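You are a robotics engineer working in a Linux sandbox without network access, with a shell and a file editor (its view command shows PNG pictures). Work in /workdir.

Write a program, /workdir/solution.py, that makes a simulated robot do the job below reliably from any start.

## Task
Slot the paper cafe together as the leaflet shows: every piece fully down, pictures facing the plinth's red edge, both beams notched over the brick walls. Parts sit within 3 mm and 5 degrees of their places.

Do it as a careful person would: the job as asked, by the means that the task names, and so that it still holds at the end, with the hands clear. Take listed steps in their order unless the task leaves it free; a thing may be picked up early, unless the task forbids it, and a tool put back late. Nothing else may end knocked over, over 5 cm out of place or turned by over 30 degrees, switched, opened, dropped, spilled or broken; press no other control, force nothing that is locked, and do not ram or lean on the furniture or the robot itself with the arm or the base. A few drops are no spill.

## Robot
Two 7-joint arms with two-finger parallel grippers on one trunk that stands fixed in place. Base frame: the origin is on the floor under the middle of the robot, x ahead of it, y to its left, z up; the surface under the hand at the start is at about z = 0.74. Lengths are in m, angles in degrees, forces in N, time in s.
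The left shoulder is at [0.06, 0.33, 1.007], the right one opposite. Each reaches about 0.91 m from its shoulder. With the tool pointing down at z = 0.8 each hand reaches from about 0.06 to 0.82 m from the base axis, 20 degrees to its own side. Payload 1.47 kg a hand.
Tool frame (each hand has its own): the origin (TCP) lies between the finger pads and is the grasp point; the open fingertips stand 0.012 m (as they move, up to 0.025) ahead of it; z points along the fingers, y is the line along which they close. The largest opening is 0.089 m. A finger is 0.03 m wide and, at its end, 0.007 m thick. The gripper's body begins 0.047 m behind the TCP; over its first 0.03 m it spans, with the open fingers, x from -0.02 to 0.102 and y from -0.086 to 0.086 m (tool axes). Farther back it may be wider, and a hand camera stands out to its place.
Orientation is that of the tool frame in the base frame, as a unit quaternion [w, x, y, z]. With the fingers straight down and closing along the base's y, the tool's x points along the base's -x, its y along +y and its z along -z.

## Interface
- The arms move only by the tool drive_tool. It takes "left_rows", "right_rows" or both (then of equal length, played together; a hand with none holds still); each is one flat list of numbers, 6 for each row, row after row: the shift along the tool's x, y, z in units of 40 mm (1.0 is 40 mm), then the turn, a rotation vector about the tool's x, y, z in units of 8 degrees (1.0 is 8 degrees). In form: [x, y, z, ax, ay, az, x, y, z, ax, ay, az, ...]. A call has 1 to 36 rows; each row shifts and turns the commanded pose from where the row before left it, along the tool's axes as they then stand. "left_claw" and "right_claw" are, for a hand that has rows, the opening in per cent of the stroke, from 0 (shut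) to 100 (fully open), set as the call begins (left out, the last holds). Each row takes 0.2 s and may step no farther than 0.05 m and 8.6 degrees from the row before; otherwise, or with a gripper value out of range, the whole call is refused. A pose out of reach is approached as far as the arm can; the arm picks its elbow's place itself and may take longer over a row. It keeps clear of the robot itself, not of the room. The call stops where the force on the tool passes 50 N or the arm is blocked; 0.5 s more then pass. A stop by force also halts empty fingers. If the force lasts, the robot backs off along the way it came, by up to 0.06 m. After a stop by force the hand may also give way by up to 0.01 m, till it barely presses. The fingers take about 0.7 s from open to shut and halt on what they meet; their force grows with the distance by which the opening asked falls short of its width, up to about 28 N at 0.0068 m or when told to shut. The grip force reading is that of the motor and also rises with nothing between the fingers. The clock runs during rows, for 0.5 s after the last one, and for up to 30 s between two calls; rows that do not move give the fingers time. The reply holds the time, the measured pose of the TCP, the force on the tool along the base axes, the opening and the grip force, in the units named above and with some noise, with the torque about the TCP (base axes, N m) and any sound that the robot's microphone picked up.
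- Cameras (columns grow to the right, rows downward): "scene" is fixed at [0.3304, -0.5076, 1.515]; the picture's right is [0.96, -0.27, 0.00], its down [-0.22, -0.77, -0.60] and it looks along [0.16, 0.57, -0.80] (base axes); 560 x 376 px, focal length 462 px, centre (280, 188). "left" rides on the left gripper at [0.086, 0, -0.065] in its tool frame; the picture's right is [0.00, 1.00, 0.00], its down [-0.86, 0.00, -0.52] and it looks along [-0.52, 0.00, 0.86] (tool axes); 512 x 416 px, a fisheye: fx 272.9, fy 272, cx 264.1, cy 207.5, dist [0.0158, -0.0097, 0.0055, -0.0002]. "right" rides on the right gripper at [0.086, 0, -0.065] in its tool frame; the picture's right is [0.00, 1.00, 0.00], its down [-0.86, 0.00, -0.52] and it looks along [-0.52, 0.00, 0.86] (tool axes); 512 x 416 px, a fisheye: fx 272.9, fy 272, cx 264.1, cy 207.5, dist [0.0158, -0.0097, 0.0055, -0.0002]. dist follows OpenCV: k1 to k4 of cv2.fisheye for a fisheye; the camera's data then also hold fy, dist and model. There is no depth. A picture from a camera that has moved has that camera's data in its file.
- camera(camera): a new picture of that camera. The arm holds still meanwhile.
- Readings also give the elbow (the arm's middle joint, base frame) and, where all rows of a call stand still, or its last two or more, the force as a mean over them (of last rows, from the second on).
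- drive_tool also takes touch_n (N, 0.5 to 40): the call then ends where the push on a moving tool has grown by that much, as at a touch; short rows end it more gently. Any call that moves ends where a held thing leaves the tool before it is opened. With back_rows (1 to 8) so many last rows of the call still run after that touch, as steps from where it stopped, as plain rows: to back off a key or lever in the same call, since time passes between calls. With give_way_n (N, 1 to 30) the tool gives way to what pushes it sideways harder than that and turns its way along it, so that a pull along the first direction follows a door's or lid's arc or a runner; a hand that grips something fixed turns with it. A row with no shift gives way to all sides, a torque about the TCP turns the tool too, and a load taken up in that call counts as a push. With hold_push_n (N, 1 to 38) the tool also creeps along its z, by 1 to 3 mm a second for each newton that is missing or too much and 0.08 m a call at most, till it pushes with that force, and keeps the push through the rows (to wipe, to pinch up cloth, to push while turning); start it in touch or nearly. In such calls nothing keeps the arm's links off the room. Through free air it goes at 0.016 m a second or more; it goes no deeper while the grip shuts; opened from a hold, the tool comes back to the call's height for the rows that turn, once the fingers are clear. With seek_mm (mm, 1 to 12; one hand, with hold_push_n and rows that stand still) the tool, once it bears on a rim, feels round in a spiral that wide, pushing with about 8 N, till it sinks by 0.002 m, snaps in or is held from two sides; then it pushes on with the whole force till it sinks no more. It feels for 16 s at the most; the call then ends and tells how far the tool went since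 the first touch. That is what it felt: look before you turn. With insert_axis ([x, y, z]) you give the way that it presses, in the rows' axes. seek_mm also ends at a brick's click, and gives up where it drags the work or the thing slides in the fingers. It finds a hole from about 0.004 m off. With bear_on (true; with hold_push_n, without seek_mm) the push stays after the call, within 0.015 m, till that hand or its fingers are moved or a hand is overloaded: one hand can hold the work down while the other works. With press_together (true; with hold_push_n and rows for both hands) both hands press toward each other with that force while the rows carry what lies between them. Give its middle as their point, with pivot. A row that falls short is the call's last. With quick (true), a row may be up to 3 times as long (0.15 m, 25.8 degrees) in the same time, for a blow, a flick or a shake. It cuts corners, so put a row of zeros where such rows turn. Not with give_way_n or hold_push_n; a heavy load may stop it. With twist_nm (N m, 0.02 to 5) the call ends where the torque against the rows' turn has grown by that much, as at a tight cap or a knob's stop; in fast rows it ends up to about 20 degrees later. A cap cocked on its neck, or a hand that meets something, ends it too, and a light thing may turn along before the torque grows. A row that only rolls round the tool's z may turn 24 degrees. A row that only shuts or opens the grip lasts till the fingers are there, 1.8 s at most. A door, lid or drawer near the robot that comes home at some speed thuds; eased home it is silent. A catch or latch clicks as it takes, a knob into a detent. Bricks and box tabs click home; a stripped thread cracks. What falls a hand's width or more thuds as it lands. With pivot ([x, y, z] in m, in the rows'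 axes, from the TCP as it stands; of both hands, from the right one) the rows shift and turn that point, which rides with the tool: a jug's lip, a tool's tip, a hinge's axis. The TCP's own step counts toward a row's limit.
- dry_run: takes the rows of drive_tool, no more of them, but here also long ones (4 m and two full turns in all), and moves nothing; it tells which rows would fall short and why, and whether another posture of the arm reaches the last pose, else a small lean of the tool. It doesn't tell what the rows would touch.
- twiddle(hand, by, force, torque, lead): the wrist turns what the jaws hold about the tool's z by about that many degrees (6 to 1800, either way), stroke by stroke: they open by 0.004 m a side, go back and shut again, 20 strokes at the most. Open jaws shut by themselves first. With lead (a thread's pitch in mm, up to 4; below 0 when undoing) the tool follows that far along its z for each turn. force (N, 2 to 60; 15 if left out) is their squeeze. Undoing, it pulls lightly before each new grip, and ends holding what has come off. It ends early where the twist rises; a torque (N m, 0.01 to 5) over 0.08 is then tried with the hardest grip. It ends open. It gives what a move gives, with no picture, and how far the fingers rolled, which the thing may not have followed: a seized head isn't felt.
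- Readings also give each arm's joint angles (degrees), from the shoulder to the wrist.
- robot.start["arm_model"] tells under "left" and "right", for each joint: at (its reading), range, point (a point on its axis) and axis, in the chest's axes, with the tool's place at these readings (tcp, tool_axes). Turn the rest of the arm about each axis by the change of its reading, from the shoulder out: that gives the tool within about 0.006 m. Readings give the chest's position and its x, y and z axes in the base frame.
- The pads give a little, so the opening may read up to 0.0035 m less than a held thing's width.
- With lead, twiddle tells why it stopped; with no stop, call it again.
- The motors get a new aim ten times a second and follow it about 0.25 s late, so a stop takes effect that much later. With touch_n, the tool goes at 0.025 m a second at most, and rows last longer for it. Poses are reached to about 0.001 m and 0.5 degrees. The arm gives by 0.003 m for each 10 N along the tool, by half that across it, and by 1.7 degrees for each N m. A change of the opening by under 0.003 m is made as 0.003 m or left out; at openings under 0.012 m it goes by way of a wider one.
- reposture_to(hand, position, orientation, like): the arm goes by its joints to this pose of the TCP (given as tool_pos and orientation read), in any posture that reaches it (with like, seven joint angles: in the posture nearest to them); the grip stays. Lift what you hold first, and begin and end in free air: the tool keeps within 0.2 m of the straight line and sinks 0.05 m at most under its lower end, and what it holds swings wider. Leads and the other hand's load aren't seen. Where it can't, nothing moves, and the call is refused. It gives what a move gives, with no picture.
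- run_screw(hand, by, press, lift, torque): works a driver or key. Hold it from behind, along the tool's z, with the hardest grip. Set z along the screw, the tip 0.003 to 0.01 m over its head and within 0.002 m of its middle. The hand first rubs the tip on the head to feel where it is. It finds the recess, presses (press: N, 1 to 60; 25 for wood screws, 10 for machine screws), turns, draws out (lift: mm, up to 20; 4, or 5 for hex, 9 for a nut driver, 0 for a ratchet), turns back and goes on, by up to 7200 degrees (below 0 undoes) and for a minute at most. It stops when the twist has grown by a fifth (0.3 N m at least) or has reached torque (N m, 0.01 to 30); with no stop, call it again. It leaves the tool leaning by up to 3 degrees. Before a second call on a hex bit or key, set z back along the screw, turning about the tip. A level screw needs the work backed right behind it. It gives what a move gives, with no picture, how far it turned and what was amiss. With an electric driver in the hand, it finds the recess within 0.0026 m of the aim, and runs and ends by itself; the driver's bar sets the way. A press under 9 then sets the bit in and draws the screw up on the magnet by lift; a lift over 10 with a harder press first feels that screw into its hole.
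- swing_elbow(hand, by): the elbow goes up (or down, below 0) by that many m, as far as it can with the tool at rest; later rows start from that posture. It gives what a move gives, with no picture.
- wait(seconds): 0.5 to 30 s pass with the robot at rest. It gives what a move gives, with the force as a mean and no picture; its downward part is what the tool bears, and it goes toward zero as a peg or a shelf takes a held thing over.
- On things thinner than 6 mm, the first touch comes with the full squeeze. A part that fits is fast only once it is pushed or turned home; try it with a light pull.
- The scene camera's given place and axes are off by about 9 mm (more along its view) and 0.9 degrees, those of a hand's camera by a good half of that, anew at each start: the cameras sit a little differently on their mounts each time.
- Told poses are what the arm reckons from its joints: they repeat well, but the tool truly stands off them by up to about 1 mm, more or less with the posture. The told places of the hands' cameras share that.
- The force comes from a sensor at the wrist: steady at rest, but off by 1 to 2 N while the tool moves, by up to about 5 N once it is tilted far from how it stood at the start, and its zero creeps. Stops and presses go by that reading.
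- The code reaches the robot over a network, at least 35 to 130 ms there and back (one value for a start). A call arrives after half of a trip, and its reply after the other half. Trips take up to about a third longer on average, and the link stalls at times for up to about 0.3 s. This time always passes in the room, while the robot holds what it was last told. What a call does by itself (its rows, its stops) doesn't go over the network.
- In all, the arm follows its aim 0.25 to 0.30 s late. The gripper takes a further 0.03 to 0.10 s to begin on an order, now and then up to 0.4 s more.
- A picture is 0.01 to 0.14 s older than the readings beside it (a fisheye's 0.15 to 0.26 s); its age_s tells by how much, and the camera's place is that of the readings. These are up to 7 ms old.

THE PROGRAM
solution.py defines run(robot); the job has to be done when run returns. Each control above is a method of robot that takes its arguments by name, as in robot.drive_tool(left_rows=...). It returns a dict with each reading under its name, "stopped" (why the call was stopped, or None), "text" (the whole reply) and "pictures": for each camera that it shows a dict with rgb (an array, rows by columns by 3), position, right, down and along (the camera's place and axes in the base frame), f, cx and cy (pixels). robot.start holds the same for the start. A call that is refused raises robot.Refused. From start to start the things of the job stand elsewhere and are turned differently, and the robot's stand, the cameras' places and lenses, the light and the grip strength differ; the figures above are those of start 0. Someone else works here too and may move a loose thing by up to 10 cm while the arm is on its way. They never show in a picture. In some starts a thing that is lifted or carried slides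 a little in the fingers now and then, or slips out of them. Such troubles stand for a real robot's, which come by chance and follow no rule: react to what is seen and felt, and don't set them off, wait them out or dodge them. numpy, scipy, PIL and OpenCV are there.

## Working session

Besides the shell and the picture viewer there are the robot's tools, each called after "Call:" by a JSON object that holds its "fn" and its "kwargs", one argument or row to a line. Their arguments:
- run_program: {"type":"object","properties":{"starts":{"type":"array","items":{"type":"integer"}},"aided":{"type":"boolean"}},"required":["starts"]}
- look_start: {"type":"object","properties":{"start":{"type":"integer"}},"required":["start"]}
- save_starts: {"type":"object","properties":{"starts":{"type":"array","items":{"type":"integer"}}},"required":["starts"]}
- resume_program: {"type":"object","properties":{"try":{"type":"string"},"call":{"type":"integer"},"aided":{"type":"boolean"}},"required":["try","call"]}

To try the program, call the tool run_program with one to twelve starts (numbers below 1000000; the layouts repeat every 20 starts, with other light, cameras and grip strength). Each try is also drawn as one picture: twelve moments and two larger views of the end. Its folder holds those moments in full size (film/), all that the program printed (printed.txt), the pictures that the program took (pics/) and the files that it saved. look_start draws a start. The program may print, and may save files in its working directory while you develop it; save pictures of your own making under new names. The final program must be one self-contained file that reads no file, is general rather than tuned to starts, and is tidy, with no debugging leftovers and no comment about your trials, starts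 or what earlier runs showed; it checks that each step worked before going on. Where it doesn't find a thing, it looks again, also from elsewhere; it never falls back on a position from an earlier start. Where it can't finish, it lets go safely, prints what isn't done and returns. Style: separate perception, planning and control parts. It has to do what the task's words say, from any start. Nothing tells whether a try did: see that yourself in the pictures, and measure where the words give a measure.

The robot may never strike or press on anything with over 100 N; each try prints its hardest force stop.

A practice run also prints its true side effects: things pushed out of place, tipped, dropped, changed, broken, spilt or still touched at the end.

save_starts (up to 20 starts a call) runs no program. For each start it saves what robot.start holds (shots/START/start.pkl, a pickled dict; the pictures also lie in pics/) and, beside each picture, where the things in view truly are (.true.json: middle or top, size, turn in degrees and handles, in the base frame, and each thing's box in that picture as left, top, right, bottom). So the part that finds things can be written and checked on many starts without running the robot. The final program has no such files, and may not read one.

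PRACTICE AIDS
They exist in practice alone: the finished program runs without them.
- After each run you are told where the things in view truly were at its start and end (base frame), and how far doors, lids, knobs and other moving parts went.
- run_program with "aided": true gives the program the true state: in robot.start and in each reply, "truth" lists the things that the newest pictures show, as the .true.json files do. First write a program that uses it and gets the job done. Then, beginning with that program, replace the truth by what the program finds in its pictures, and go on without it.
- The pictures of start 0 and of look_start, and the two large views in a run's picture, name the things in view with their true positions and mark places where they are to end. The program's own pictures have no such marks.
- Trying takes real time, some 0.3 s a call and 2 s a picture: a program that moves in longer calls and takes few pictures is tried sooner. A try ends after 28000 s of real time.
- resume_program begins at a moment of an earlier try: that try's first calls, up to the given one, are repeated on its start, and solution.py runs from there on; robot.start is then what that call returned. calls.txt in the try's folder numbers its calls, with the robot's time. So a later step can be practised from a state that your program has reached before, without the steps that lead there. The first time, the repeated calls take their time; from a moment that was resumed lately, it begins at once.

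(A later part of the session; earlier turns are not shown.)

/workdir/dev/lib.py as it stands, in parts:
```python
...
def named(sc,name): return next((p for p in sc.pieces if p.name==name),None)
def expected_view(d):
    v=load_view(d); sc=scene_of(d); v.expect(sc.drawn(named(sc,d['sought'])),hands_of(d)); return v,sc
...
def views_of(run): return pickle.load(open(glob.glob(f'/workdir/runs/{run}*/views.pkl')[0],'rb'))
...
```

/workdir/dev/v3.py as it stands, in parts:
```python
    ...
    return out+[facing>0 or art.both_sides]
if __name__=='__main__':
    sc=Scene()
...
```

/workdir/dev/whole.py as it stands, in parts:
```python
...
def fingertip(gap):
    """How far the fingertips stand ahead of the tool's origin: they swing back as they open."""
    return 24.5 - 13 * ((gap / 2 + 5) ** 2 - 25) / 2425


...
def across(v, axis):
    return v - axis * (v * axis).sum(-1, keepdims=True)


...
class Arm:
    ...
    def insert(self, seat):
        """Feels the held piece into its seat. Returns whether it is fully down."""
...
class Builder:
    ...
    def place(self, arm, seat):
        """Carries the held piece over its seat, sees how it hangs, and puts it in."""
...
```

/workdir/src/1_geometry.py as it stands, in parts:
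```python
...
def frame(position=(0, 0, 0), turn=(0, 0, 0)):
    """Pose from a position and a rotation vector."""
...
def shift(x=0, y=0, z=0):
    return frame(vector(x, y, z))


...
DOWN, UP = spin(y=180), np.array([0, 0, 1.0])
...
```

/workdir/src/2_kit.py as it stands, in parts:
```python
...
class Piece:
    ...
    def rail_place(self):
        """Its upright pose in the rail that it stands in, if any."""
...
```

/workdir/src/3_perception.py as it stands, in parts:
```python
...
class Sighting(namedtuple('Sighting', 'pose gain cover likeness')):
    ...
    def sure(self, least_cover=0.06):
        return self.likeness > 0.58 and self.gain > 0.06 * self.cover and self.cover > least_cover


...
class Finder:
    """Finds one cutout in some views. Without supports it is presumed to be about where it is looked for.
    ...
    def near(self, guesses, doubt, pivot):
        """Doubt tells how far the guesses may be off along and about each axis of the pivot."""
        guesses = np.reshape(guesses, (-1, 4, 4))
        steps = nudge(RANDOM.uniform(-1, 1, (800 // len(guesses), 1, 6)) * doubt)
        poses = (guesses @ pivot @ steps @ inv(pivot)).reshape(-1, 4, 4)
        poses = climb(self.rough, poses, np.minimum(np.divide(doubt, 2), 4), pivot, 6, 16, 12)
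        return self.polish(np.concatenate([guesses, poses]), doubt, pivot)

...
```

```bash
cd /workdir; cat src/6_job*
```

```text
# ---------------------------------------------------------------------------------------------
# The job
# ---------------------------------------------------------------------------------------------

ATTEMPTS, FRONT = 16, unit(np.array([-1, 0, 0.5]))
PLINTH_PLAY, CAMERA_PLAY = np.array([2, 2, 1, 0.2, 0.2, 0.3]), np.array([8, 8, 8, 1.5, 1.5, 1.5])
CALIBRATION_POSES = [  # x, y, z, yaw and pitch of the left tool; the right one's are their mirror image
    (-70, 90, 130, 10, -20), (10, 0, 150, 25, 0), (-90, 10, 120, 85, 0), (20, 20, 120, 95, 0),
    (-20, 60, 100, 110, 22), (-30, -20, 120, 135, -18), (-30, 90, 130, 170, 0), (-10, 0, 120, 200, 15)]


def face_sides(art, pose):
    """Directions to look at a piece from: before its print, somewhat from above and from the robot's side."""
    normals = [pose[:3, 2], -pose[:3, 2]] if art.both_sides else [pose[:3, 2]]
    return unit(np.array(normals) + (-0.6, 0, 0.6))


class Builder:
    def __init__(self, robot):
        self.robot, self.scene = robot, Scene()
        self.planner, self.kit_swatch = Planner(self.scene), kit_swatch(self.scene.kit)
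        readings = dict(robot.start)
        self.arms = left, right = Arm(robot, 'left', readings), Arm(robot, 'right', readings)
        left.other, right.other = right, left

    # Getting about

    def travel(self, arm, goal, gap=None):
        """Takes a free way to a goal. Fingers open widely only once they are there."""
        on_the_way = arm.gap if gap is None or gap > arm.gap + 8 else gap
        for way in itertools.islice(self.planner.routes(arm, goal, on_the_way), 5):
            if arm.can_follow(way):
                arm.drive(way, 30 if arm.held else 45, gap if on_the_way == gap else None)
                if gap not in (None, on_the_way):
                    arm.set_gap(gap)
                return True
        return False

    def go(self, arm, goal, gap=None):
        if not self.travel(arm, goal, gap):
            self.park(arm)
            if not self.travel(arm, goal, gap):
                raise Setback(f'the {arm.name} arm finds no free way')

    def park(self, arm, make_room=True):
        """Takes an arm home, and unwinds it if its joints have drifted."""
        if apart(arm.pose, arm.home)[0] > 20 and not self.travel(arm, arm.home):
            if make_room:
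                self.park(arm.other, False)
            if not self.travel(arm, arm.home):
                arm.rise()
                arm.unfold()
        if arm.wound_up():
            arm.unfold()

    # Looking

    def look(self, arm, sought=None):
        """A picture, set against the scene without the sought piece. It also keeps track of the plinth."""
        view = arm.view()
        kit = fit_plinth(view, np.eye(4), PLINTH_PLAY, 3)
        self.settle_view(arm, view, kit, sought)
        if view.plinth_missing and kit is None:
            kit = fit_plinth(view, find_kit(self.kit_swatch, [view], np.eye(4), 130, 25).pose, PLINTH_PLAY * 2, 4)
            if kit is not None and apart(kit, np.eye(4))[0] > 3:
                self.settle_view(arm, view, kit, sought)
                arm.other.kit = arm.other.kit @ nudge(six_of(kit) * (1, 1, 0, 0, 0, 1))
                raise Setback('the board has been moved')
        return view

    def settle_view(self, arm, view, kit, sought):
        if kit is not None:
            view.pose = inv(kit) @ view.pose
            arm.kit = arm.kit @ nudge(six_of(kit) * (1, 1, 1, 0, 0, 1))
        hands = [solid for each in self.arms for solid in moved(each.pose, hand_solids(each.gap), 1.5)]
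        view.expect(self.scene.drawn(sought), hands)

    def observe(self, arm, sought, points, faces, distance, gap=FULL_GAP, near=None, earlier=()):
        """Moves the camera to where it sees the points well, and looks."""
        cameras, gap = [view.pose[:3, 3] for view in earlier], None if arm.held else gap
        for goal in self.planner.viewpoints(arm, points, faces, distance, gap or arm.gap, near, cameras, sought):
            if sum(apart(goal, arm.pose)) < 0.1 and arm.gap > (gap or 0) - 3 or self.travel(arm, goal, gap):
                return self.look(arm, sought)
        raise Setback(f'the {arm.name} camera finds no place to look from')

    def observe_piece(self, arm, piece, pose, nearest=150, **options):
        nearest = max(nearest, 1.2 * piece.art.width)
        faces = options.pop('faces', face_sides(piece.art, pose))
        points = carry(pose, piece.art.rough.points[::3])
        return self.observe(arm, piece, points, faces, (nearest, nearest + 100), **options)

    def locate_kit(self):
        """Finds the kit roughly, in the first pictures or else from other lookouts."""
        def pictures():
            yield from self.robot.start['pictures'].values()
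            yield self.robot.camera(camera='scene')['pictures']['scene']
            for arm, ahead in itertools.product(self.arms, (0, 150)):
                arm.drive([shift(ahead, -arm.side * 200, 30) @ arm.home @ spin(y=-15, z=arm.side * 25)])
                yield self.robot.camera(camera=arm.name)['pictures'][arm.name]
                arm.drive([arm.home])

        table = frame((500, 0, 740 - TABLE_TOP))
        for picture in pictures():
            found = find_kit(self.kit_swatch, [View(picture)], table, 260, 180)
            if found.sure(0):
                for arm in self.arms:
                    arm.kit = found.pose
                return
        raise Setback('the plinth is nowhere to be seen')

    def calibrate(self, arm):
        """Learns from views of the plinth how the camera sits on the hand, and where the kit is."""
        sightings, told = [], arm.mount
        for number, (x, y, z, yaw, pitch) in enumerate(2 * CALIBRATION_POSES):
            if number >= len(CALIBRATION_POSES) and len(sightings) >= 7:
                break
            goal = frame((x, arm.side * y, z + 30 * (number // len(CALIBRATION_POSES))), (0, 0, arm.side * yaw)) @ spin(y=pitch) @ DOWN
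            if not self.travel(arm, within_reach(arm.shoulder, goal), RELEASE_GAP):
                continue
            view = arm.view()
            rough = find_kit(self.kit_swatch, [view], np.eye(4), *((8, 1) if sightings else (130, 25)))
            kit = fit_plinth(view, rough.pose, CAMERA_PLAY, 5)
            if kit is not None and rough.sure(0):
                view.pose = inv(kit) @ view.pose
                sightings.append((arm.measured(), inv(view.pose)))
                arm.mount, arm.kit = calibrate(told, arm.kit @ nudge(six_of(kit) * (1, 1, 0, 0, 0, 1)), sightings)
        if len(sightings) < 5:
            raise Setback(f'the {arm.name} camera does not see the plinth well enough')

    def survey(self):
        """Finds the pieces in the rails, and any others wherever they are."""
        for arm in self.arms:
            self.park(arm.other)
            self.calibrate(arm)
            arm.other.kit = arm.other.kit if arm.side < 0 else arm.kit
        views = []
        while len(views) < 8 and self.scene.missing():
            for arm in self.arms[::-1]:
                self.park(arm.other)
                for ahead in (True, False):
                    rails = [(x, y, half) for x, y, half in RAILS if y * arm.side >= 0 and (x > 0) == ahead]
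                    points = np.array([(x, y + along, 5) for x, y, half in rails for along in (-half, 0, half)])
                    views.append(self.observe(arm, None, points, [FRONT], (220, 300), earlier=views[:-3]))
            self.identify(views)
        for piece in self.scene.missing():
            self.attempt(self.search, piece)
        self.scene.unsurveyed = []

    def identify(self, views):
        """Tells which piece stands where in the rails, the largest first."""
        for piece in sorted(self.scene.missing(), key=lambda piece: -len(piece.art.points)):
            found = Finder(piece.art, views).in_rails(moved(np.eye(4), self.scene.piece_solids(), 2))
            if found.sure():
                piece.pose = found.pose
        left, right = self.brick_walls()
        if left.pose is not None and right.pose is not None and left.pose[1, 3] < right.pose[1, 3]:
            left.pose, right.pose = right.pose, left.pose

    def brick_walls(self):
        return [piece for piece in self.scene.pieces if 'brick' in piece.name]

    def search(self, piece):
        """Looks for a piece that may lie anyhow: where it was last known, then all over the board."""
        art, known = piece.art, self.scene.unsurveyed
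        slots = [each.slot for each in self.scene.pieces if each.art.tab]
        supports = moved(np.eye(4), self.scene.solids(), -0.3)
        sides = unit(COMPASS + 0.85 * UP)
        patches = sorted(vector(*combinations((-70, 100), (-250, 0, 250)), 0), key=lambda p: norm(p - piece.last_seen))
        try:
            for around in [piece.last_seen * (1, 1, 0), *patches]:
                arm = min(self.free_arms(), key=lambda arm: norm(arm.shoulder - around))
                height = 125 if art.width > 100 else max(art.width, art.height)
                self.scene.unsurveyed = known + moved(frame(around), [box((-110, 110), (-110, 110), (0, height))])
                self.park(arm.other)
                views, area = [], around + vector(*combinations((-70, 0, 70), (-70, 0, 70)), 10)
                for _ in range(4):
                    views.append(self.observe(arm, piece, area, sides, (230, 310), earlier=views))
                    views[-1].depth *= views[-1].familiar
                found = Finder(art, views, supports, slots).anywhere(around, 130)
                if found.gain < 0.05:
                    continue
                piece.pose, self.scene.unsurveyed = found.pose, known
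                faces = unit(np.array([found.pose[:3, 2], -found.pose[:3, 2]]) + 0.5 * UP)
                for _ in range(2):
                    views.append(self.observe_piece(arm, piece, found.pose, faces=faces, earlier=views[4:]))
                    views[-1].depth *= views[-1].familiar
                found = Finder(art, views, supports, slots).anywhere((found.pose @ art.centre)[:3, 3], 60)
                piece.pose = found.pose if found.sure(0.6) else None
                if piece.pose is not None:
                    return
        finally:
            self.scene.unsurveyed = known
        piece.attempts += ATTEMPTS // 3
        raise Setback('it is nowhere to be seen')

    def measure_grip(self, arm, near=None):
        """Has the other camera see how the piece lies in the hand: it may have slid down. Returns that view."""
        piece, pose, pinched = arm.held, arm.load, arm.width > 2 * THICKNESS
        own = self.look(arm)
        faces = face_sides(piece.art, pose) if near is None else np.array([pose[:3, 2], -pose[:3, 2]])
        pads = frame((arm.grip @ shift(z=fingertip(arm.width) - 5))[:3, 3] * (1, 1, 0))
        down, views = across(-UP, pose[:3, 2]), [own] if pinched else []
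        for _ in range(3):
            guesses = frame(np.arange(0, 1 if pinched else 30, 4)[:, None] * down) @ arm.load
            views.append(self.observe_piece(arm.other, piece, guesses[len(guesses) // 4], 170, faces=faces, near=near,
                                            earlier=views[pinched:]))
            doubt = (6, 6, 3, 8, 8, 8) if pinched else (4, 4, 0, 0, 0, 6)
            found = Finder(piece.art, views).near(guesses, doubt, pads)
            if found.sure():
                arm.grip = inv(found.pose) @ arm.pose
                return views[-1]
        raise Setback('it cannot be made out in the hand')

    def check(self, piece, views):
        """Updates the pose of a piece that should be in its seat. Returns the sighting."""
        found = Finder(piece.art, views).near(piece.pose, (2, 4, 0, 4, 0, 3), np.eye(4))
        if found.sure():
            piece.pose = found.pose
        return found

    # Handling

    def free_arms(self):
        return [arm for arm in self.arms if not arm.held]

    def choose_grasp(self, piece, arms):
        choice = self.planner.grasp(arms, piece, piece.pose, whim=0.3 * (piece.attempts - 1))
        if choice is None:
            piece.lose(piece.pose)
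            raise Setback('no hand can get at it')
        return choice

    def look_before_taking(self, arm, piece, grasp):
        """Makes sure that a piece still stands in its rail, and sees exactly where."""
        place = piece.rail_place()
        view = self.observe_piece(arm, piece, place, 130, gap=grasp.gap, near=backed_off(place @ grasp.tool, grasp.bite))
        found = Finder(piece.art, [view]).near(place, (12, 0, 0, 5, 0, 0), np.eye(4))
        if not found.sure():
            piece.lose(place)
            raise Setback('it is no longer where it stood')
        piece.pose = found.pose
        if abs(found.pose[0, 1]) * piece.art.height < 4 and piece.rail_place() is not None:
            piece.pose = piece.rail_place()

    def take(self, piece):
        """Closes a hand on a piece, and returns that arm with the force that it felt in free air."""
        arm, grasp = self.choose_grasp(piece, self.free_arms())
        self.park(arm.other)
        if piece.rail_place() is not None:
            self.look_before_taking(arm, piece, grasp)
            arm, grasp = self.choose_grasp(piece, [arm])
        pose, tool = piece.pose, piece.pose @ grasp.tool
        before = backed_off(tool, grasp.bite)
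        self.go(arm, before, grasp.gap)
        free_force = arm.force() if piece.in_slot() else None
        if self.close_in(arm, tool, grasp) and arm.close_on(piece, grasp.grip, grasp.width):
            return arm, free_force
        piece.lose(pose)
        arm.set_gap(grasp.gap)
        arm.drive([before], 10)
        raise Setback('the fingers missed it')

    @staticmethod
    def close_in(arm, tool, grasp):
        """Brings the open fingers round a piece, gently. Returns whether they got there."""
        if grasp.width > THICKNESS:
            advance = fingertip(grasp.width) - fingertip(grasp.gap)
            touched = arm.drive([tool @ shift(z=-7), tool @ shift(z=advance + 2)], (4, 1.3), touch=4, pressing=True)
            depth = (inv(tool) @ arm.pose)[2, 3] + grasp.bite - advance
            if touched and advance > 1.2:
                arm.step_by((0.7 - advance) * tool[:3, 2], 2, pressing=True)
            return depth > 0.5
        touched = arm.drive([tool], 2 if grasp.pitch else 5, touch=6)
        if touched and apart(tool, arm.pose)[0] > max(2, grasp.bite / 3):
            return False
        if grasp.pitch:
            arm.drive(list(scoop(arm.pose, grasp)), 6)
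        return True

    def fetch(self, piece):
        arm, _ = self.take(piece)
        arm.step_by((0, 0, LIFT), 10)

    def straighten(self, piece):
        """Stands a piece upright that leans or rides high in its slot."""
        seat = piece.nearest_seat()
        arm, free_force = self.take(piece)
        arm.drive([seat @ shift(y=1) @ arm.grip, seat @ shift(y=-3) @ arm.grip], 1.3, touch=7, pressing=True)
        self.let_go(arm, seat, free_force)

    def let_go(self, arm, seat, free_force):
        """Releases a seated piece and sees how it stands."""
        piece = arm.held
        piece.pose = seat
        arm.press_and_release(free_force)
        observer, views = arm if arm.other.held else arm.other, []
        while len(views) < 3:
            views.append(self.observe_piece(observer, piece, seat, 170, earlier=views))
            sure = self.check(piece, views).sure()
            if sure and (len(views) > 1 or piece.seated() and not piece.is_wall):
                return
        piece.lose(seat)
        raise Setback('it is not in its seat')

    def place(self, arm, seat):
        """Carries the held piece over its seat, sees how it hangs, and puts it in."""
        piece, hover = arm.held, shift(z=arm.held.depth + HOVER) @ seat
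        if apart(hover, arm.load)[0] > 30:
            self.park(arm.other)
        self.go(arm, hover @ arm.grip)
        view, aim = self.measure_grip(arm), seat
        if not piece.art.tab:
            aim = shift(y=self.wall_lean(arm, view)) @ seat
        free_force = arm.force()
        if not arm.insert(aim):
            arm.drive([shift(z=piece.depth + HOVER) @ aim @ arm.grip], 10)
            raise Setback('it does not go in')
        if apart(aim, seat)[0] > 1:
            arm.step_by((seat - aim)[:3, 3], 1, pressing=True)
        self.let_go(arm, seat, free_force)

    def wall_lean(self, arm, view):
        """How far to the left the brick walls' tops stand. Walls that lean apart have to be straightened first."""
        tops = []
        for wall in self.brick_walls():
            self.settle_view(arm.other, view, None, wall)
            self.check(wall, [view])
            top = shift(y=wall.art.height)
            tops.append((wall.pose @ top - wall.nearest_seat() @ top)[1, 3])
        if np.ptp(tops) > 4 and any(self.needs_work(wall) for wall in self.brick_walls()):
            raise Setback('a wall leans')
        return np.mean(tops)

    def hand_over(self, giver):
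        """Passes a piece to the other hand, which takes it in a way that can seat it."""
        taker, piece = giver.other, giver.held
        self.park(taker)
        for gives, takes in itertools.islice(self.planner.meetings(giver, taker), 15):
            if taker.can_follow([takes @ shift(z=-50), takes]) and self.travel(giver, gives):
                break
        else:
            self.set_down(giver)
            raise Setback('the hands cannot meet')
        self.measure_grip(giver, near=takes @ shift(z=-50))
        pose, grasps = giver.load, self.planner.takeovers(taker, piece, giver.grip, giver.gap)
        cost = grasps.cost + strain(taker.shoulder, pose @ grasps.tool) + apart(takes, pose @ grasps.tool)[1] / 40
        for i in np.argsort(cost)[:min(np.isfinite(cost).sum(), 6)]:
            grasp = pick_out(grasps, i)
            if self.travel(taker, backed_off(pose @ grasp.tool, grasp.bite), GRASP_GAP + 6):
                break
        else:
            raise Setback('the other hand cannot get at it')
        before = taker.pose
        if not (self.close_in(taker, pose @ grasp.tool, grasp) and taker.close_on(piece, grasp.grip, THICKNESS)):
            taker.drive([before], 10, GRASP_GAP + 6)
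            raise Setback('the other hand missed it')
        giver.release(min(giver.gap + 12, FULL_GAP))
        giver.step_by(-50 * giver.pose[:3, 2], 15)

    def set_down(self, arm):
        """Lowers the held piece onto a free part of the board until it touches, and lets go."""
        spots = sorted(vector(*combinations((-75, -10, 75), (-200, 200)), 0), key=lambda p: norm(p - arm.load[:3, 3]))
        for spot in spots:
            goal = frame(spot + (0, 0, 150) - (arm.load @ arm.held.art.centre)[:3, 3]) @ arm.pose
            crowded = distance_to(self.scene.piece_solids(), spot[None] + 20 * UP) < 45
            if not crowded and self.travel(arm, goal):
                break
        arm.step_by((0, 0, -170), 4, touch=4, pressing=True)
        arm.held.lose(arm.load)
        arm.release(min(arm.gap + 12, FULL_GAP))
        arm.step_by((0, 0, 80), 20)

    # The order of work

    def advance(self, piece):
        """Takes the next step that brings a piece towards its seat."""
        holder = next((arm for arm in self.arms if arm.held is piece), None)
        if holder:
            (cost,), (seat,) = self.planner.seating(holder, piece, holder.grip[None])
            if np.isfinite(cost):
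                self.place(holder, seat)
            else:
                self.hand_over(holder)
        elif piece.pose is None:
            self.search(piece)
        elif piece.in_slot():
            self.straighten(piece)
        else:
            self.fetch(piece)

    def attempt(self, step, piece):
        piece.attempts += 1
        try:
            step(piece)
        except (Setback, self.robot.Refused) as reason:
            print(f'{piece.name}: {reason}')

    def needs_work(self, piece):
        borne = piece.art.tab or all(wall.in_slot() for wall in self.brick_walls())
        return borne and not piece.seated() and piece.attempts < ATTEMPTS

    def inspect(self):
        """Looks the cafe over once more, in case later steps have disturbed anything."""
        views, points = [], vector(*combinations((-50, 10, 60), (-70, 0, 70), (20, 90)))
        for arm in self.arms:
            self.park(arm.other)
            views.append(self.observe(arm, None, points, [unit(np.array([-1, 0.35 * arm.side, 0.6]))], (230, 300)))
        for piece in filter(Piece.seated, self.scene.pieces):
            for view in views:
                view.expect(self.scene.drawn(piece), moved(view.pose @ inv(self.arms[0].mount), hand_solids(FULL_GAP), 6))
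            found = self.check(piece, views)
            if found.cover < 0.3:
                piece.pose = piece.nearest_seat()
            elif found.likeness < 0.45:
                piece.lose(piece.pose)

    def build(self):
        for arm in sorted(self.arms, key=lambda arm: arm.read('joint angles')[6]):
            arm.unfold()
        self.locate_kit()
        self.survey()
        for last_round in (False, True):
            while piece := next(filter(self.needs_work, self.scene.pieces), None):
                self.attempt(self.advance, piece)
                for arm in self.arms:
                    if arm.held and arm.held.attempts >= ATTEMPTS:
                        self.set_down(arm)
            if not last_round:
                self.inspect()

    def finish(self):
        """Empties the hands, takes them clear and tells what is left undone."""
        for arm in self.arms:
            try:
                if arm.held:
                    self.set_down(arm)
                self.park(arm)
            except (Setback, self.robot.Refused) as reason:
                print(f'The {arm.name} hand may not be clear: {reason}')
        undone = [piece.name for piece in self.scene.pieces if not piece.within(3, 5, piece.art.centre)]
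        print('Not in place: ' + ', '.join(undone) if undone else 'The cafe is built.')


def run(robot):
    builder = Builder(robot)
    try:
        builder.build()
    except (Setback, robot.Refused) as reason:
        print(f'Cannot go on: {reason}')
    builder.finish()
```

```bash
cd /workdir; cat dev/k1.py dev/v1.py dev/v2.py dev/v5.py; python - <<'E'
import sys; sys.path.insert(0,'dev')
from lib import *
V=views_of('014')
print(len(V))
for d in V: print(d['call'],d['arm'][0],d['sought'],[a['held'] for a in d['arms'] if a['held']],end=' ; ')
print(V[5]['truth'] if not isinstance(V[5]['truth'],dict) else V[5]['truth'].keys())
E
```

```text
from lib import *
import json
sw=kit_swatch(Scene().kit)
for n in range(0,20):
    s=pickle.load(open(f'/workdir/shots/{n}/start.pkl','rb'))
    tr=[t for t in json.load(open(f'/workdir/shots/{n}/pics/000_scene.true.json'))['things'] if 'plinth' in t['name']]
    out=[]
    for k,p in s['pictures'].items():
        f=find_kit(sw,[View(p)],frame((500,0,767)),260,180)
        out.append(f"{k} err {norm(f.pose[:2,3]-np.array(tr[0]['centre'][:2])*1000):4.0f} m {f.gain/f.cover:.2f} like {f.likeness:.2f} cov {f.cover:.2f} {f.sure}")
    print(n,' | '.join(out))
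from lib import *
V=views_of(sys.argv[1]); calls=list(map(int,sys.argv[2:]))
P=[panel(expected_view(d)[0]) for d in V if d['call'] in calls]
save('a',[[p[0] for p in P],[p[1] for p in P]])
from lib import *
V={d['call']:d for d in views_of('013')}
row=[];row2=[]
for c,pose in ((494,shift(30,-175,-16)@STANDING),(506,shift(36,35,32)@STANDING),(514,shift(36,36.5,-11.5)@STANDING),(517,shift(36,36.5,-11.5)@STANDING)):
    v,sc=expected_view(V[c]); art=sc.pieces[0].art
    row.append(unwarp(v,art,pose,5))
    sw=art.fine
    spots=carry(inv(v.pose)@pose@shift(z=1.5),sw.points); px=v.pixels(spots)[None]
    vis=(lookup(v.depth,px,cv2.INTER_NEAREST)>norm(spots,axis=-1)-1.5)[0]
    seen=lookup(v.tones[0],px)[0][vis]; exp=tones(sw.colours[1])[vis]
    d=seen-exp
    print(c,'mean diff',d.mean(0),'sd',d.std(0),'slope',[np.polyfit(exp[:,i],seen[:,i],1)[0].round(2) for i in range(3)],'corr',[np.corrcoef(exp[:,i],seen[:,i])[0,1].round(2) for i in range(3)],'mis',mismatch(d-d.mean(0),PIECE_TOLERANCE).mean(),'nov',lookup(v.novelty,px)[0][vis].mean())
row.append(drawing(art,5))
save('a',fit_h([row]))
from lib import *
V={d['call']:d for d in views_of('014')}
rows=[[],[]]
for c,six in ((250,[-18.9,-36,33.6,69.2,-69.5,-69.5]),(328,[-19.2,33.6,34.1,69.1,-69.6,-68.8]),(382,[-19.3,32.6,32.2,69.3,-69.1,-68.7]),(199,[9.2,-52.6,32.1,68.4,-70.4,-68.1]),(296,[-18.5,-1.4,32,69.6,-69.1,-69.7])):
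    d=V[c]; v,sc=expected_view(d); art=named(sc,d['sought']).art; pose=nudge(np.array(six,float))
    a=unwarp(v,art,pose,7,6); b=drawing(art,7,6)
    e=cv2.Canny(b,40,80)>0; a2=np.uint8(np.clip(a*1.8,0,255)); a3=a2.copy(); a3[e]=(0,255,0)
    rows[0]+= [a2,a3]
    v.rgb=np.dstack([v.novelty*255,v.novelty*255,(v.depth<norm(v.pose[:3,3]-pose[:3,3])-10)*255]).astype(np.float32); n=unwarp(v,art,pose,7,6); n[e]=(0,255,0)
    rows[1]+=[b,n]
    print(c,norm(v.pose[:3,3]-pose[:3,3]))
save('a',fit_h(rows))
221
56 r None [] ; 59 r None [] ; 65 l None [] ; 68 l None [] ; 73 r None [] ; 76 r None [] ; 82 l None [] ; 85 l None [] ; 88 l flower box [] ; 91 l flower box [] ; 94 l flower box [] ; 97 l flower box [] ; 100 l flower box [] ; 103 l flower box [] ; 106 l flower box [] ; 109 l flower box [] ; 112 l flower box [] ; 115 l flower box [] ; 118 l flower box [] ; 121 l flower box [] ; 124 l flower box [] ; 127 l flower box [] ; 133 r espresso machine [] ; 142 r None ['espresso machine'] ; 145 l espresso machine ['espresso machine'] ; 154 l espresso machine [] ; 159 r dresser [] ; 167 r None ['dresser'] ; 170 l dresser ['dresser'] ; 179 l dresser [] ; 187 l pot plant [] ; 195 l None ['pot plant'] ; 199 r pot plant ['pot plant'] ; 206 r pot plant [] ; 211 l counter [] ; 219 l None ['counter'] ; 222 r counter ['counter'] ; 231 r counter [] ; 234 r counter [] ; 239 l blue chair [] ; 247 l None ['blue chair'] ; 250 r blue chair ['blue chair'] ; 263 l blue chair [] ; 266 l blue chair [] ; 269 l blue chair [] ; 272 l blue chair [] ; 276 l blue chair [] ; 279 l blue chair [] ; 282 l round table [] ; 293 l None ['round table'] ; 296 r round table ['round table'] ; 299 l None ['round table'] ; 300 r round table ['round table'] ; 303 l None ['round table'] ; 304 r round table ['round table']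 ; 311 r round table [] ; 316 r red chair [] ; 324 r None ['red chair'] ; 328 l red chair ['red chair'] ; 331 r None ['red chair'] ; 332 l red chair ['red chair'] ; 335 r None ['red chair'] ; 336 l red chair ['red chair'] ; 339 l red chair ['red chair'] ; 356 r red chair [] ; 359 r red chair [] ; 362 r red chair [] ; 365 r red chair [] ; 368 r red chair [] ; 371 r red chair [] ; 379 r None ['red chair'] ; 382 l red chair ['red chair'] ; 385 r None ['red chair'] ; 386 l red chair ['red chair'] ; 389 r None ['red chair'] ; 390 l red chair ['red chair'] ; 393 r None ['red chair'] ; 394 l red chair ['red chair'] ; 397 r None ['red chair'] ; 398 l red chair ['red chair'] ; 401 r None ['red chair'] ; 402 l red chair ['red chair'] ; 405 r None ['red chair'] ; 406 l red chair ['red chair'] ; 409 r None ['red chair'] ; 410 l red chair ['red chair'] ; 413 r None ['red chair'] ; 414 l red chair ['red chair'] ; 417 l red chair ['red chair'] ; 428 l flower box [] ; 431 l flower box [] ; 434 l flower box [] ; 437 l flower box [] ; 440 l flower box [] ; 443 l flower box [] ; 449 r flower box [] ; 452 r flower box [] ; 455 r flower box [] ; 458 r flower box [] ; 461 r flower box [] ; 464 r flower box [] ; 470 l flower box [] ; 473 l flower box [] ; 476 l flower box [] ; 479 l flower box [] ; 482 l flower box [] ; 485 l flower box [] ; 488 l flower box [] ; 491 l flower box [] ; 494 l flower box [] ; 497 l flower box [] ; 500 l flower box [] ; 503 l flower box [] ; 508 r flower box [] ; 511 r flower box [] ; 514 r flower box [] ; 517 r flower box [] ; 520 r flower box [] ; 523 r flower box [] ; 526 r flower box [] ; 529 r flower box [] ; 532 r flower box [] ; 535 r flower box [] ; 538 r flower box [] ; 541 r flower box [] ; 542 r flower box [] ; 545 r flower box [] ; 548 r flower box []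 ; 551 r flower box [] ; 554 r flower box [] ; 557 r flower box [] ; 570 l chalkboard [] ; 574 l chalkboard [] ; 577 l chalkboard [] ; 580 l chalkboard [] ; 583 l chalkboard [] ; 584 l chalkboard [] ; 587 l chalkboard [] ; 590 l chalkboard [] ; 593 l chalkboard [] ; 596 l chalkboard [] ; 599 l chalkboard [] ; 602 l chalkboard [] ; 605 l chalkboard [] ; 608 l chalkboard [] ; 611 l chalkboard [] ; 614 l chalkboard [] ; 617 l chalkboard [] ; 620 l chalkboard [] ; 623 l chalkboard [] ; 626 l chalkboard [] ; 629 l chalkboard [] ; 632 l chalkboard [] ; 635 l chalkboard [] ; 638 l chalkboard [] ; 641 l chalkboard [] ; 644 l chalkboard [] ; 647 l chalkboard [] ; 650 l chalkboard [] ; 653 l chalkboard [] ; 656 l chalkboard [] ; 660 l chalkboard [] ; 663 l chalkboard [] ; 666 l chalkboard [] ; 669 l chalkboard [] ; 672 l chalkboard [] ; 675 l chalkboard [] ; 678 l chalkboard [] ; 681 l chalkboard [] ; 684 l chalkboard [] ; 689 r chalkboard [] ; 692 r chalkboard [] ; 695 r chalkboard [] ; 698 r chalkboard [] ; 701 r chalkboard [] ; 704 r chalkboard [] ; 709 l chalkboard [] ; 712 l chalkboard [] ; 715 l chalkboard [] ; 718 l chalkboard [] ; 721 l chalkboard [] ; 724 l chalkboard [] ; 725 l chalkboard [] ; 728 l chalkboard [] ; 731 l chalkboard [] ; 734 l chalkboard [] ; 737 l chalkboard [] ; 740 l chalkboard [] ; 743 l chalkboard [] ; 746 l chalkboard [] ; 749 l chalkboard [] ; 752 l chalkboard [] ; 755 l chalkboard [] ; 758 l chalkboard [] ; 759 l chalkboard [] ; 762 l chalkboard [] ; 765 l chalkboard [] ; 768 l chalkboard [] ; 771 l chalkboard [] ; 774 l chalkboard [] ; 779 r striped wall [] ; 787 r None ['striped wall'] ; 790 l striped wall ['striped wall'] ; 799 l striped wall [] ; 802 l striped wall [] ; 820 r striped wall [] ; 823 r striped wall [] ; 838 r striped wall [] ; 841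 r striped wall [] ; 856 r striped wall [] ; 859 r striped wall [] ; 864 l left brick wall [] ; 868 l left brick wall [] ; 871 l left brick wall [] ; 874 l left brick wall [] ; 878 l left brick wall [] ; 881 l left brick wall [] ; 885 l left brick wall [] ; 888 l left brick wall [] ; 896 l None ['left brick wall'] ; 899 r left brick wall ['left brick wall'] ; [{'name': 'espresso machine cutout', 'centre': [0.45, -0.115, 0.787], 'size': [0.051, 0.003, 0.072], 'yaw': -90.0, 'tilt': 0, 'foot_top_z': [0.751, 0.823]}, {'name': 'dresser cutout', 'centre': [0.45, -0.205, 0.79], 'size': [0.053, 0.003, 0.079], 'yaw': -90.0, 'tilt': 0, 'foot_top_z': [0.751, 0.83]}, {'name': 'counter cutout', 'centre': [0.45, 0.315, 0.781], 'size': [0.08, 0.003, 0.059], 'yaw': -90.0, 'tilt': 0, 'foot_top_z': [0.751, 0.81]}, {'name': 'pot plant cutout', 'centre': [0.45, 0.22, 0.783], 'size': [0.031, 0.003, 0.065], 'yaw': -90.0, 'tilt': 0, 'foot_top_z': [0.751, 0.816]}, {'name': 'red chair cutout', 'centre': [0.375, -0.105, 0.778], 'size': [0.025, 0.003, 0.055], 'yaw': -90.0, 'tilt': 0, 'foot_top_z': [0.751, 0.806]}, {'name': 'round table cutout', 'centre': [0.375, 0.35, 0.776], 'size': [0.037, 0.003, 0.05], 'yaw': -90.0, 'tilt': 0, 'foot_top_z': [0.751, 0.801]}, {'name': 'blue chair cutout', 'centre': [0.375, 0.22, 0.778], 'size': [0.024, 0.003, 0.054], 'yaw': -90.0, 'tilt': 0, 'foot_top_z': [0.751, 0.805]}, {'name': 'flower box cutout', 'centre': [0.375, -0.21, 0.771], 'size': [0.039, 0.003, 0.04], 'yaw': -90.0, 'tilt': 0, 'foot_top_z': [0.751, 0.791]}, {'name': 'chalkboard cutout', 'centre': [0.375, 0.282, 0.775], 'size': [0.031, 0.003, 0.049], 'yaw': -90.0, 'tilt': 0, 'foot_top_z': [0.751, 0.8]}, {'name': 'striped wall cutout', 'centre': [0.547, 0.06, 0.807], 'size': [0.148, 0.003, 0.112], 'yaw':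 -90.0, 'tilt': 0, 'foot_top_z': [0.751, 0.862]}, {'name': 'brick wall cutout', 'centre': [0.54, 0.282, 0.807], 'size': [0.12, 0.003, 0.112], 'yaw': -90.0, 'tilt': 0, 'foot_top_z': [0.751, 0.862]}, {'name': 'brick wall cutout', 'centre': [0.54, -0.162, 0.807], 'size': [0.12, 0.003, 0.112], 'yaw': -90.0, 'tilt': 0, 'foot_top_z': [0.751, 0.862]}, {'name': 'bunting beam cutout', 'centre': [0.31, 0.282, 0.764], 'size': [0.182, 0.003, 0.027], 'yaw': -90.0, 'tilt': 0, 'foot_top_z': [0.751, 0.778]}, {'name': 'awning beam cutout', 'centre': [0.31, -0.162, 0.77], 'size': [0.182, 0.003, 0.038], 'yaw': -90.0, 'tilt': 0, 'foot_top_z': [0.751, 0.789]}, {'name': 'chequered plinth', 'centre': [0.42, 0.06, 0.759], 'size': [0.184, 0.15, 0.016], 'yaw': -90.0, 'tilt': 0, 'foot_top_z': [0.751, 0.767]}, {'name': 'blue project board', 'centre': [0.425, 0.06, 0.751], 'size': [0.66, 0.3, 0.022], 'yaw': -90.0, 'tilt': 0, 'foot_top_z': [0.74, 0.762]}]
```

```bash
cd /workdir; grep -v "view .* plinth\|> choose_grasp\|parked" runs/014*/printed.txt | cut -c1-200 | awk -F'#' '{split($2,a," "); if (a[1]+0>=690) print}' | head -90
```

```text
1180.0 #698    anywhere S([ 136.7  -45.9   81.2    5.  -118.5   -2.2] gain 0.49 like 0.69 cover 1.29)
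1190.7 #704    anywhere S([ 138.2    4.6   85.  -154.9    1.9   82.3] gain 1.44 like 0.73 cover 3.89)
1190.7 #704    = chalkboard centre [136.8 -19.6  83.5] yaw 1.9 tilt 93.5  TRUE [-39. 182.  -2.] yaw 89.0 tilt 95
1190.7 #704  > fetch  chalkboard
1190.7 #704  > search  chalkboard
1221.0 #718    anywhere S([ 140.1  -34.6   83.8    6.4 -129.3   -3.2] gain 0.74 like 0.67 cover 2.03)
1234.5 #724    anywhere S([ 135.4    0.4   83.3 -148.6    1.6   97.4] gain 1.14 like 0.66 cover 3.40)
1234.5 #724    = chalkboard centre [134.5 -23.8  82.7] yaw 1.0 tilt 91.4  TRUE [-39. 182.  -2.] yaw 89.0 tilt 95
1234.5 #724  > fetch  chalkboard
1234.5 #724  > search  chalkboard
1252.6 #734    anywhere S([135.9  28.   79.4 129.3  -6.8 -68.3] gain 0.50 like 0.66 cover 1.42)
1262.9 #740    anywhere S([135.5  15.7  80.1 148.1  -7.6 -95.2] gain 1.14 like 0.66 cover 3.40)
1262.9 #740    = chalkboard centre [134.6  -8.4  82.5] yaw -14.6 tilt 84.2  TRUE [-39. 182.  -2.] yaw 89.0 tilt 95
1262.9 #740  > fetch  chalkboard
1262.9 #740  > search  chalkboard
1285.2 #752    anywhere S([132.2  63.2  77.5 122.6 -18.5 -91.4] gain 0.30 like 0.74 cover 0.79)
1295.4 #758    anywhere S([132.8  59.5  79.2 134.5  -6.1 -91.5] gain 1.00 like 0.65 cover 3.05)
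1295.4 #758    = chalkboard centre [135.4  36.4  86.1] yaw -30.8 tilt 73.4  TRUE [-39. 182.  -2.] yaw 89.0 tilt 95
1295.4 #758  > fetch  chalkboard
1295.4 #758  > search  chalkboard
1311.7 #768    anywhere S([137.7  49.   81.6 155.7  -7.3 -83.8] gain 0.72 like 0.70 cover 1.91)
1321.9 #774    anywhere S([134.7  30.8  82.4 145.7  -5.3 -98.4] gain 1.14 like 0.66 cover 3.36)
1321.9 #774    = chalkboard centre [134.4   6.6  84.6] yaw -13.5 tilt 84.7  TRUE [-39. 182.  -2.] yaw 89.0 tilt 95
1321.9 #774  > fetch  striped wall
1321.9 #774    < choose_grasp (right, G([ 44.2 101.4   0.   89.8  -7.9  -7.9] gap 18 w 3 bite 37 pitch 0)) cpu 0.8
1334.3 #779    near S([127.   -2.  -16.   69.1 -69.1 -69.4] gain 0.14 like 0.91 cover 0.64)
1334.3 #779    = striped wall centre [127.  -2.  40.] yaw -90.0 tilt 0.0  TRUE [128.  -6.  40.] yaw -92.0 tilt 0
1334.3 #779    < choose_grasp (right, G([ 44.2 101.4   0.   89.8  -7.9  -7.9] gap 18 w 3 bite 37 pitch 0)) cpu 0.0
1344.3 #782    . right stop: - F [-0.8  0.   0.6] gap 17.6  
1346.1 #783    . right stop: - F [-0.7 -0.1  0.4] gap 2.7  
1347.8 #784  > place  right
1349.3 #786    > measure_grip  right
1352.1 #790      near S([ 63.8   0.3  31.3  69.6 -69.2 -69.3] gain 0.15 like 0.85 cover 0.57)
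1352.1 #790      = striped wall centre [63.6  0.2 87.3] yaw -89.8 tilt 0.2  TRUE [64. -2. 88.] yaw -91.0 tilt 0
1352.1 #790      grip [ 44.1 102.3  -0.4  89.8  -7.7  -7.6]
1353.4 #791    > insert right
1357.8 #792      . right stop: stopped in row 18 (right hand): the force on the tool changed by as mu F [-1.4  0.   0.6] gap 2.7 [-0.3  0.   0.  -0.   0.2 -0.2] 
1357.8 #792    < insert True cpu 0.0
1357.8 #792    > let_go  right
1364.9 #799      near S([ 64.   -0.4 -13.6  70.8 -70.7 -68.5] gain 0.11 like 0.63 cover 0.42)
1364.9 #799      check S([ 64.   -0.4 -13.6  70.8 -70.7 -68.5] gain 0.11 like 0.63 cover 0.42)
1364.9 #799      = striped wall centre [62.  -0.6 42.4] yaw -90.0 tilt 2.0  TRUE [62. -2. 44.] yaw -92.0 tilt 3
1368.8 #802      near S([ 63.9  -0.4 -12.6  70.9 -71.  -68.2] gain 0.22 like 0.74 cover 1.11)
1368.8 #802      check S([ 63.9  -0.4 -12.6  70.9 -71.  -68.2] gain 0.22 like 0.74 cover 1.11)
1368.8 #802      = striped wall centre [61.7 -0.3 43.4] yaw -90.0 tilt 2.3  TRUE [62. -2. 44.] yaw -92.0 tilt 3
1368.8 #802  > straighten  striped wall
1368.8 #802    < choose_grasp (left, G([-0.  98.6  0.  90.   0.  -0. ] gap 18 w 3 bite 37 pitch 0)) cpu 0.2
1378.4 #805    > unfold right
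1386.4 #810    . left stop: - F [-1.   0.4  0.5] gap 18.0  
1388.0 #811    . left stop: - F [0.1 0.2 0.5] gap 2.7  
1390.2 #812    . left stop: - F [-1.3  1.7  4.9] gap 2.7 [-0.2 -0.3 -0.6  0.2 -0.1 -0.1] 
1390.2 #812    > let_go  left
1400.0 #820      near S([ 64.    0.4 -12.5  70.5 -70.7 -68.2] gain 0.11 like 0.82 cover 0.29)
1400.0 #820      check S([ 64.    0.4 -12.5  70.5 -70.7 -68.2] gain 0.11 like 0.82 cover 0.29)
1400.0 #820      = striped wall centre [62.1  0.5 43.5] yaw -90.0 tilt 1.9  TRUE [62. -1. 44.] yaw -92.0 tilt 3
1403.7 #823      near S([ 64.    0.4 -12.   71.1 -71.  -68.2] gain 0.18 like 0.81 cover 0.62)
1403.7 #823      check S([ 64.    0.4 -12.   71.1 -71.  -68.2] gain 0.18 like 0.81 cover 0.62)
1403.7 #823      = striped wall centre [61.6  0.3 44. ] yaw -90.0 tilt 2.4  TRUE [62. -1. 44.] yaw -92.0 tilt 3
1403.7 #823  > straighten  striped wall
1403.7 #823    < choose_grasp (left, G([  -0.    98.6    0.    -0.  -127.3  127.3] gap 18 w 3 bite 37 pitch 0)) cpu 0.1
1416.9 #829    . left stop: - F [-0.5  0.8  0.5] gap 18.0  
1418.4 #830    . left stop: - F [-0.2  0.7  0.2] gap 2.7  
1420.9 #831    . left stop: stopped in row 8 (left hand): the force on the tool changed by as much F [-0.9  0.7  1.2] gap 2.7 [-0.1  0.5 -0.9  0.2 -0.1  0.1] 
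1420.9 #831    > let_go  left
1429.3 #838      near S([ 63.9  -0.1 -11.9  67.5 -67.4 -70.4] gain 0.10 like 0.88 cover 0.34)
1429.3 #838      check S([ 63.9  -0.1 -11.9  67.5 -67.4 -70.4] gain 0.10 like 0.88 cover 0.34)
1429.3 #838      = striped wall centre [66.4 -0.2 44.1] yaw -90.0 tilt 2.5  TRUE [66. -2. 44.] yaw -92.0 tilt 3
1431.8 #841      near S([ 63.9  -0.3 -11.8  67.6 -67.5 -70.3] gain 0.17 like 0.88 cover 0.69)
1431.8 #841      check S([ 63.9  -0.3 -11.8  67.6 -67.5 -70.3] gain 0.17 like 0.88 cover 0.69)
1431.8 #841      = striped wall centre [66.2 -0.3 44.1] yaw -90.0 tilt 2.3  TRUE [66. -2. 44.] yaw -92.0 tilt 3
1431.8 #841  > straighten  striped wall
1431.8 #841    < choose_grasp (left, G([  -7.7  101.3    0.   -10.7  122.  -122. ] gap 18 w 3 bite 37 pitch 0)) cpu 0.1
1439.9 #847    . left stop: - F [-0.9  0.5  0. ] gap 18.0  
1441.5 #848    . left stop: - F [0.  0.7 0.2] gap 2.7  
1443.7 #849    . left stop: - F [-1.1  1.4  5.2] gap 2.7 [ 0.5 -0.1 -0.7  0.1  0.1  0.3] 
1443.7 #849    > let_go  left
1451.5 #856      near S([ 64.   -0.1 -11.6  69.4 -69.4 -69.2] gain 0.08 like 0.80 cover 0.33)
1451.5 #856      check S([ 64.   -0.1 -11.6  69.4 -69.4 -69.2] gain 0.08 like 0.80 cover 0.33)
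1451.5 #856      = striped wall centre [63.8 -0.1 44.4] yaw -90.0 tilt 0.2  TRUE [64. -2. 44.] yaw -92.0 tilt 0
1457.8 #859      near S([ 64.   -0.2 -11.9  69.3 -69.3 -69.2] gain 0.15 like 0.83 cover 0.67)
1457.8 #859      check S([ 64.   -0.2 -11.9  69.3 -69.3 -69.2] gain 0.15 like 0.83 cover 0.67)
1457.8 #859      = striped wall centre [63.9 -0.2 44.1] yaw -90.0 tilt 0.1  TRUE [64. -2. 44.] yaw -92.0 tilt 0
1457.8 #859  > fetch  left brick wall
1457.8 #859    < choose_grasp (left, G([  -0.    98.6    0.    -0.  -127.3  127.3] gap 18 w 3 bite 37 pitch 0)) cpu 0.7
1465.8 #864    near S([120.  217.3 -16.   70.1  70.1  68.7] gain 0.07 like 0.35 cover 0.26)
1465.8 #864  > search  left brick wall
1486.8 #878    anywhere S([120.4 219.4 -15.1  71.5  71.2  67.9] gain 0.31 like 0.77 cover 0.83)
1502.2 #885    anywhere S([120.2 220.5 -15.1  67.3 -67.  -70.7] gain 0.66 like 0.80 cover 1.63)
1502.2 #885    = left brick wall centre [123.  220.3  40.9] yaw -90.0 tilt 2.9  TRUE [129. 216.  40.] yaw -92.0 tilt 2 | [ 117. -225.   40.] yaw -92.0 tilt 2
1502.2 #885  > fetch  left brick wall
```

```bash
cd /workdir/dev; cat > e1.py <<'E'
from lib import *
V={d['call']:d for d in views_of('014')}
def truth(d,name):
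    key=name.replace('left ','').replace('right ','')
    T=d['truth']; pl=[t for t in T if 'plinth' in t['name']]
    p0=np.array(pl[0]['centre'])*1000+(0,0,8) if pl else d['plinth']
    return [(np.array(t['centre'])*1000-p0,t['yaw'],t['tilt']) for t in T if key in t['name']]
def show(f,art): return f"c {(f.pose@art.centre)[:3,3]} yaw {np.degrees(np.arctan2(f.pose[1,0],f.pose[0,0])):.1f} tilt {np.degrees(np.arccos(np.clip(f.pose[2,1],-1,1))):.1f} gain {f.gain:.2f} like {f.likeness:.2f} cov {f.cover:.2f} {f.sure()}"
if __name__=='__main__':
  for c in (145,170,199,222,250,296,300,328,332,339,382,386,790,899):
    d=V[c]; v,sc=expected_view(d); p=named(sc,d['sought']); a=[a for a in d['arms'] if a['held']][0]
    pose=a['pose']@inv(a['grip']); down=across(-UP,pose[:3,2]); pads=frame((a['grip']@shift(z=fingertip(3)-5))[:3,3]*(1,1,0))
    t=time.time(); f=Finder(p.art,[v]).near(frame(np.arange(0,30,4)[:,None]*down)@pose,(4,4,0,0,0,6),pads)
    print(c,p.name,show(f,p.art),truth(d,p.name),f'{time.time()-t:.1f}s', norm(v.pose[:3,3]-pose[:3,3]).round())
  for c in (133,159,187,211,239,282,316,570,779,864):
    d=V[c]; v,sc=expected_view(d); p=named(sc,d['sought']); place=p.rail_place()
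    f=Finder(p.art,[v]).near(place,(12,0,0,5,0,0),np.eye(4))
    print(c,p.name,show(f,p.art),truth(d,p.name),norm(v.pose[:3,3]-place[:3,3]).round())
E
python e1.py
```

```text
145 espresso machine c [35.1  35.29 67.77] yaw -89.7 tilt 0.1 gain 0.05 like 0.84 cov 0.18 True [(array([35., 35., 68.]), -89.0, 0)] 0.1s 284.0
170 dresser c [ 36.25 -34.56  69.92] yaw -89.9 tilt 0.2 gain 0.08 like 0.93 cov 0.20 True [(array([ 36., -35.,  70.]), -90.0, 0)] 0.1s 266.0
199 pot plant c [  8.94 -52.27  63.87] yaw -90.2 tilt 0.5 gain 0.08 like 0.93 cov 0.16 True [(array([  8., -52.,  64.]), -90.0, 0)] 0.1s 268.0
222 counter c [ 9.51 21.7  61.4 ] yaw -89.9 tilt 0.2 gain 0.15 like 0.94 cov 0.32 True [(array([10., 21., 61.]), -90.0, 0)] 0.1s 274.0
250 blue chair c [-19.02 -36.18  60.58] yaw -90.2 tilt 0.9 gain 0.07 like 0.88 cov 0.18 True [(array([-19., -37.,  58.]), -90.0, 1)] 0.1s 265.0
296 round table c [-18.44  -1.34  56.54] yaw -90.0 tilt 0.4 gain 0.05 like 0.90 cov 0.10 True [(array([-19.,  -1.,  57.]), -92.0, 0)] 0.1s 274.0
300 round table c [-18.53  -1.84  57.66] yaw -90.0 tilt 0.7 gain 0.05 like 0.86 cov 0.11 True [(array([-19.,  -1.,  58.]), -92.0, 0)] 0.1s 273.0
328 red chair c [-19.23  33.91  59.99] yaw -89.9 tilt 0.6 gain 0.06 like 0.87 cov 0.10 True [(array([-19.,  33.,  60.]), -92.0, 0)] 0.1s 242.0
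332 red chair c [-19.25  34.39  60.1 ] yaw -89.9 tilt 2.0 gain 0.06 like 0.86 cov 0.11 True [(array([-19.,  33.,  60.]), -92.0, 0)] 0.1s 242.0
339 red chair c [-19.3   31.57  58.64] yaw -90.1 tilt 3.4 gain 0.04 like 0.84 cov 0.11 True [(array([-19.,  32.,  59.]), -92.0, 0)] 0.1s 249.0
382 red chair c [-19.31  32.93  58.93] yaw -89.5 tilt 1.1 gain 0.07 like 0.87 cov 0.22 True [(array([-18.,  33.,  59.]), -91.0, 0)] 0.1s 245.0
386 red chair c [-19.27  33.75  59.09] yaw -90.1 tilt 0.2 gain 0.07 like 0.88 cov 0.22 True [(array([-18.,  34.,  59.]), -92.0, 0)] 0.1s 246.0
790 striped wall c [64.1   0.22 87.04] yaw -89.9 tilt 0.1 gain 0.22 like 0.84 cov 0.52 True [(array([64., -2., 88.]), -91.0, 0)] 0.1s 236.0
899 left brick wall c [-2.13 78.94 88.02] yaw 179.7 tilt 0.2 gain 0.17 like 0.77 cov 0.38 True [(array([ 1., 79., 88.]), 178.0, 0), (array([ 117., -225.,   40.]), -92.0, 2)] 0.1s 265.0
133 espresso machine c [  30.01 -174.87   20.  ] yaw -90.0 tilt 0.0 gain 0.55 like 0.89 cov 1.20 True [(array([  30., -175.,   20.]), -90.0, 0)] 156.0
159 dresser c [  29.92 -264.76   23.5 ] yaw -90.0 tilt 0.1 gain 0.52 like 0.87 cov 1.01 True [(array([  30., -265.,   23.]), -90.0, 0)] 180.0
187 pot plant c [ 30.15 160.31  16.5 ] yaw -90.0 tilt 0.3 gain 0.57 like 0.92 cov 0.90 True [(array([ 30., 160.,  16.]), -90.0, 0)] 156.0
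211 counter c [ 30.11 253.7   13.5 ] yaw -90.0 tilt 0.2 gain 0.46 like 0.92 cov 0.74 True [(array([ 31., 255.,  14.]), -90.0, 0)] 159.0
239 blue chair c [-44.51 160.74  11.  ] yaw -90.0 tilt 1.0 gain 0.43 like 0.92 cov 0.80 True [(array([-44., 160.,  11.]), -90.0, 0)] 160.0
282 round table c [-42.6  290.44   8.63] yaw -90.0 tilt 5.6 gain 0.44 like 0.80 cov 0.94 True [(array([-45., 291.,   9.]), -90.0, 0)] 158.0
316 red chair c [ -44.35 -164.31   10.99] yaw -90.0 tilt 1.4 gain 0.47 like 0.91 cov 0.82 True [(array([ -49., -163.,   11.]), -92.0, 0)] 156.0
570 chalkboard c [-43.81 187.39   8.22] yaw -90.0 tilt 2.8 gain -0.00 like 0.15 cov 1.08 False [(array([-39., 182.,  -2.]), 89.0, 95)] 147.0
779 striped wall c [127.27  -2.    40.  ] yaw -90.0 tilt 0.3 gain 0.28 like 0.91 cov 0.58 True [(array([128.,  -6.,  40.]), -92.0, 0)] 252.0
864 left brick wall c [121.11 220.92  39.99] yaw 90.0 tilt 1.1 gain 0.08 like 0.39 cov 0.24 False [(array([129., 216.,  40.]), -92.0, 2), (array([ 117., -225.,   40.]), -92.0, 2)] 203.0
```

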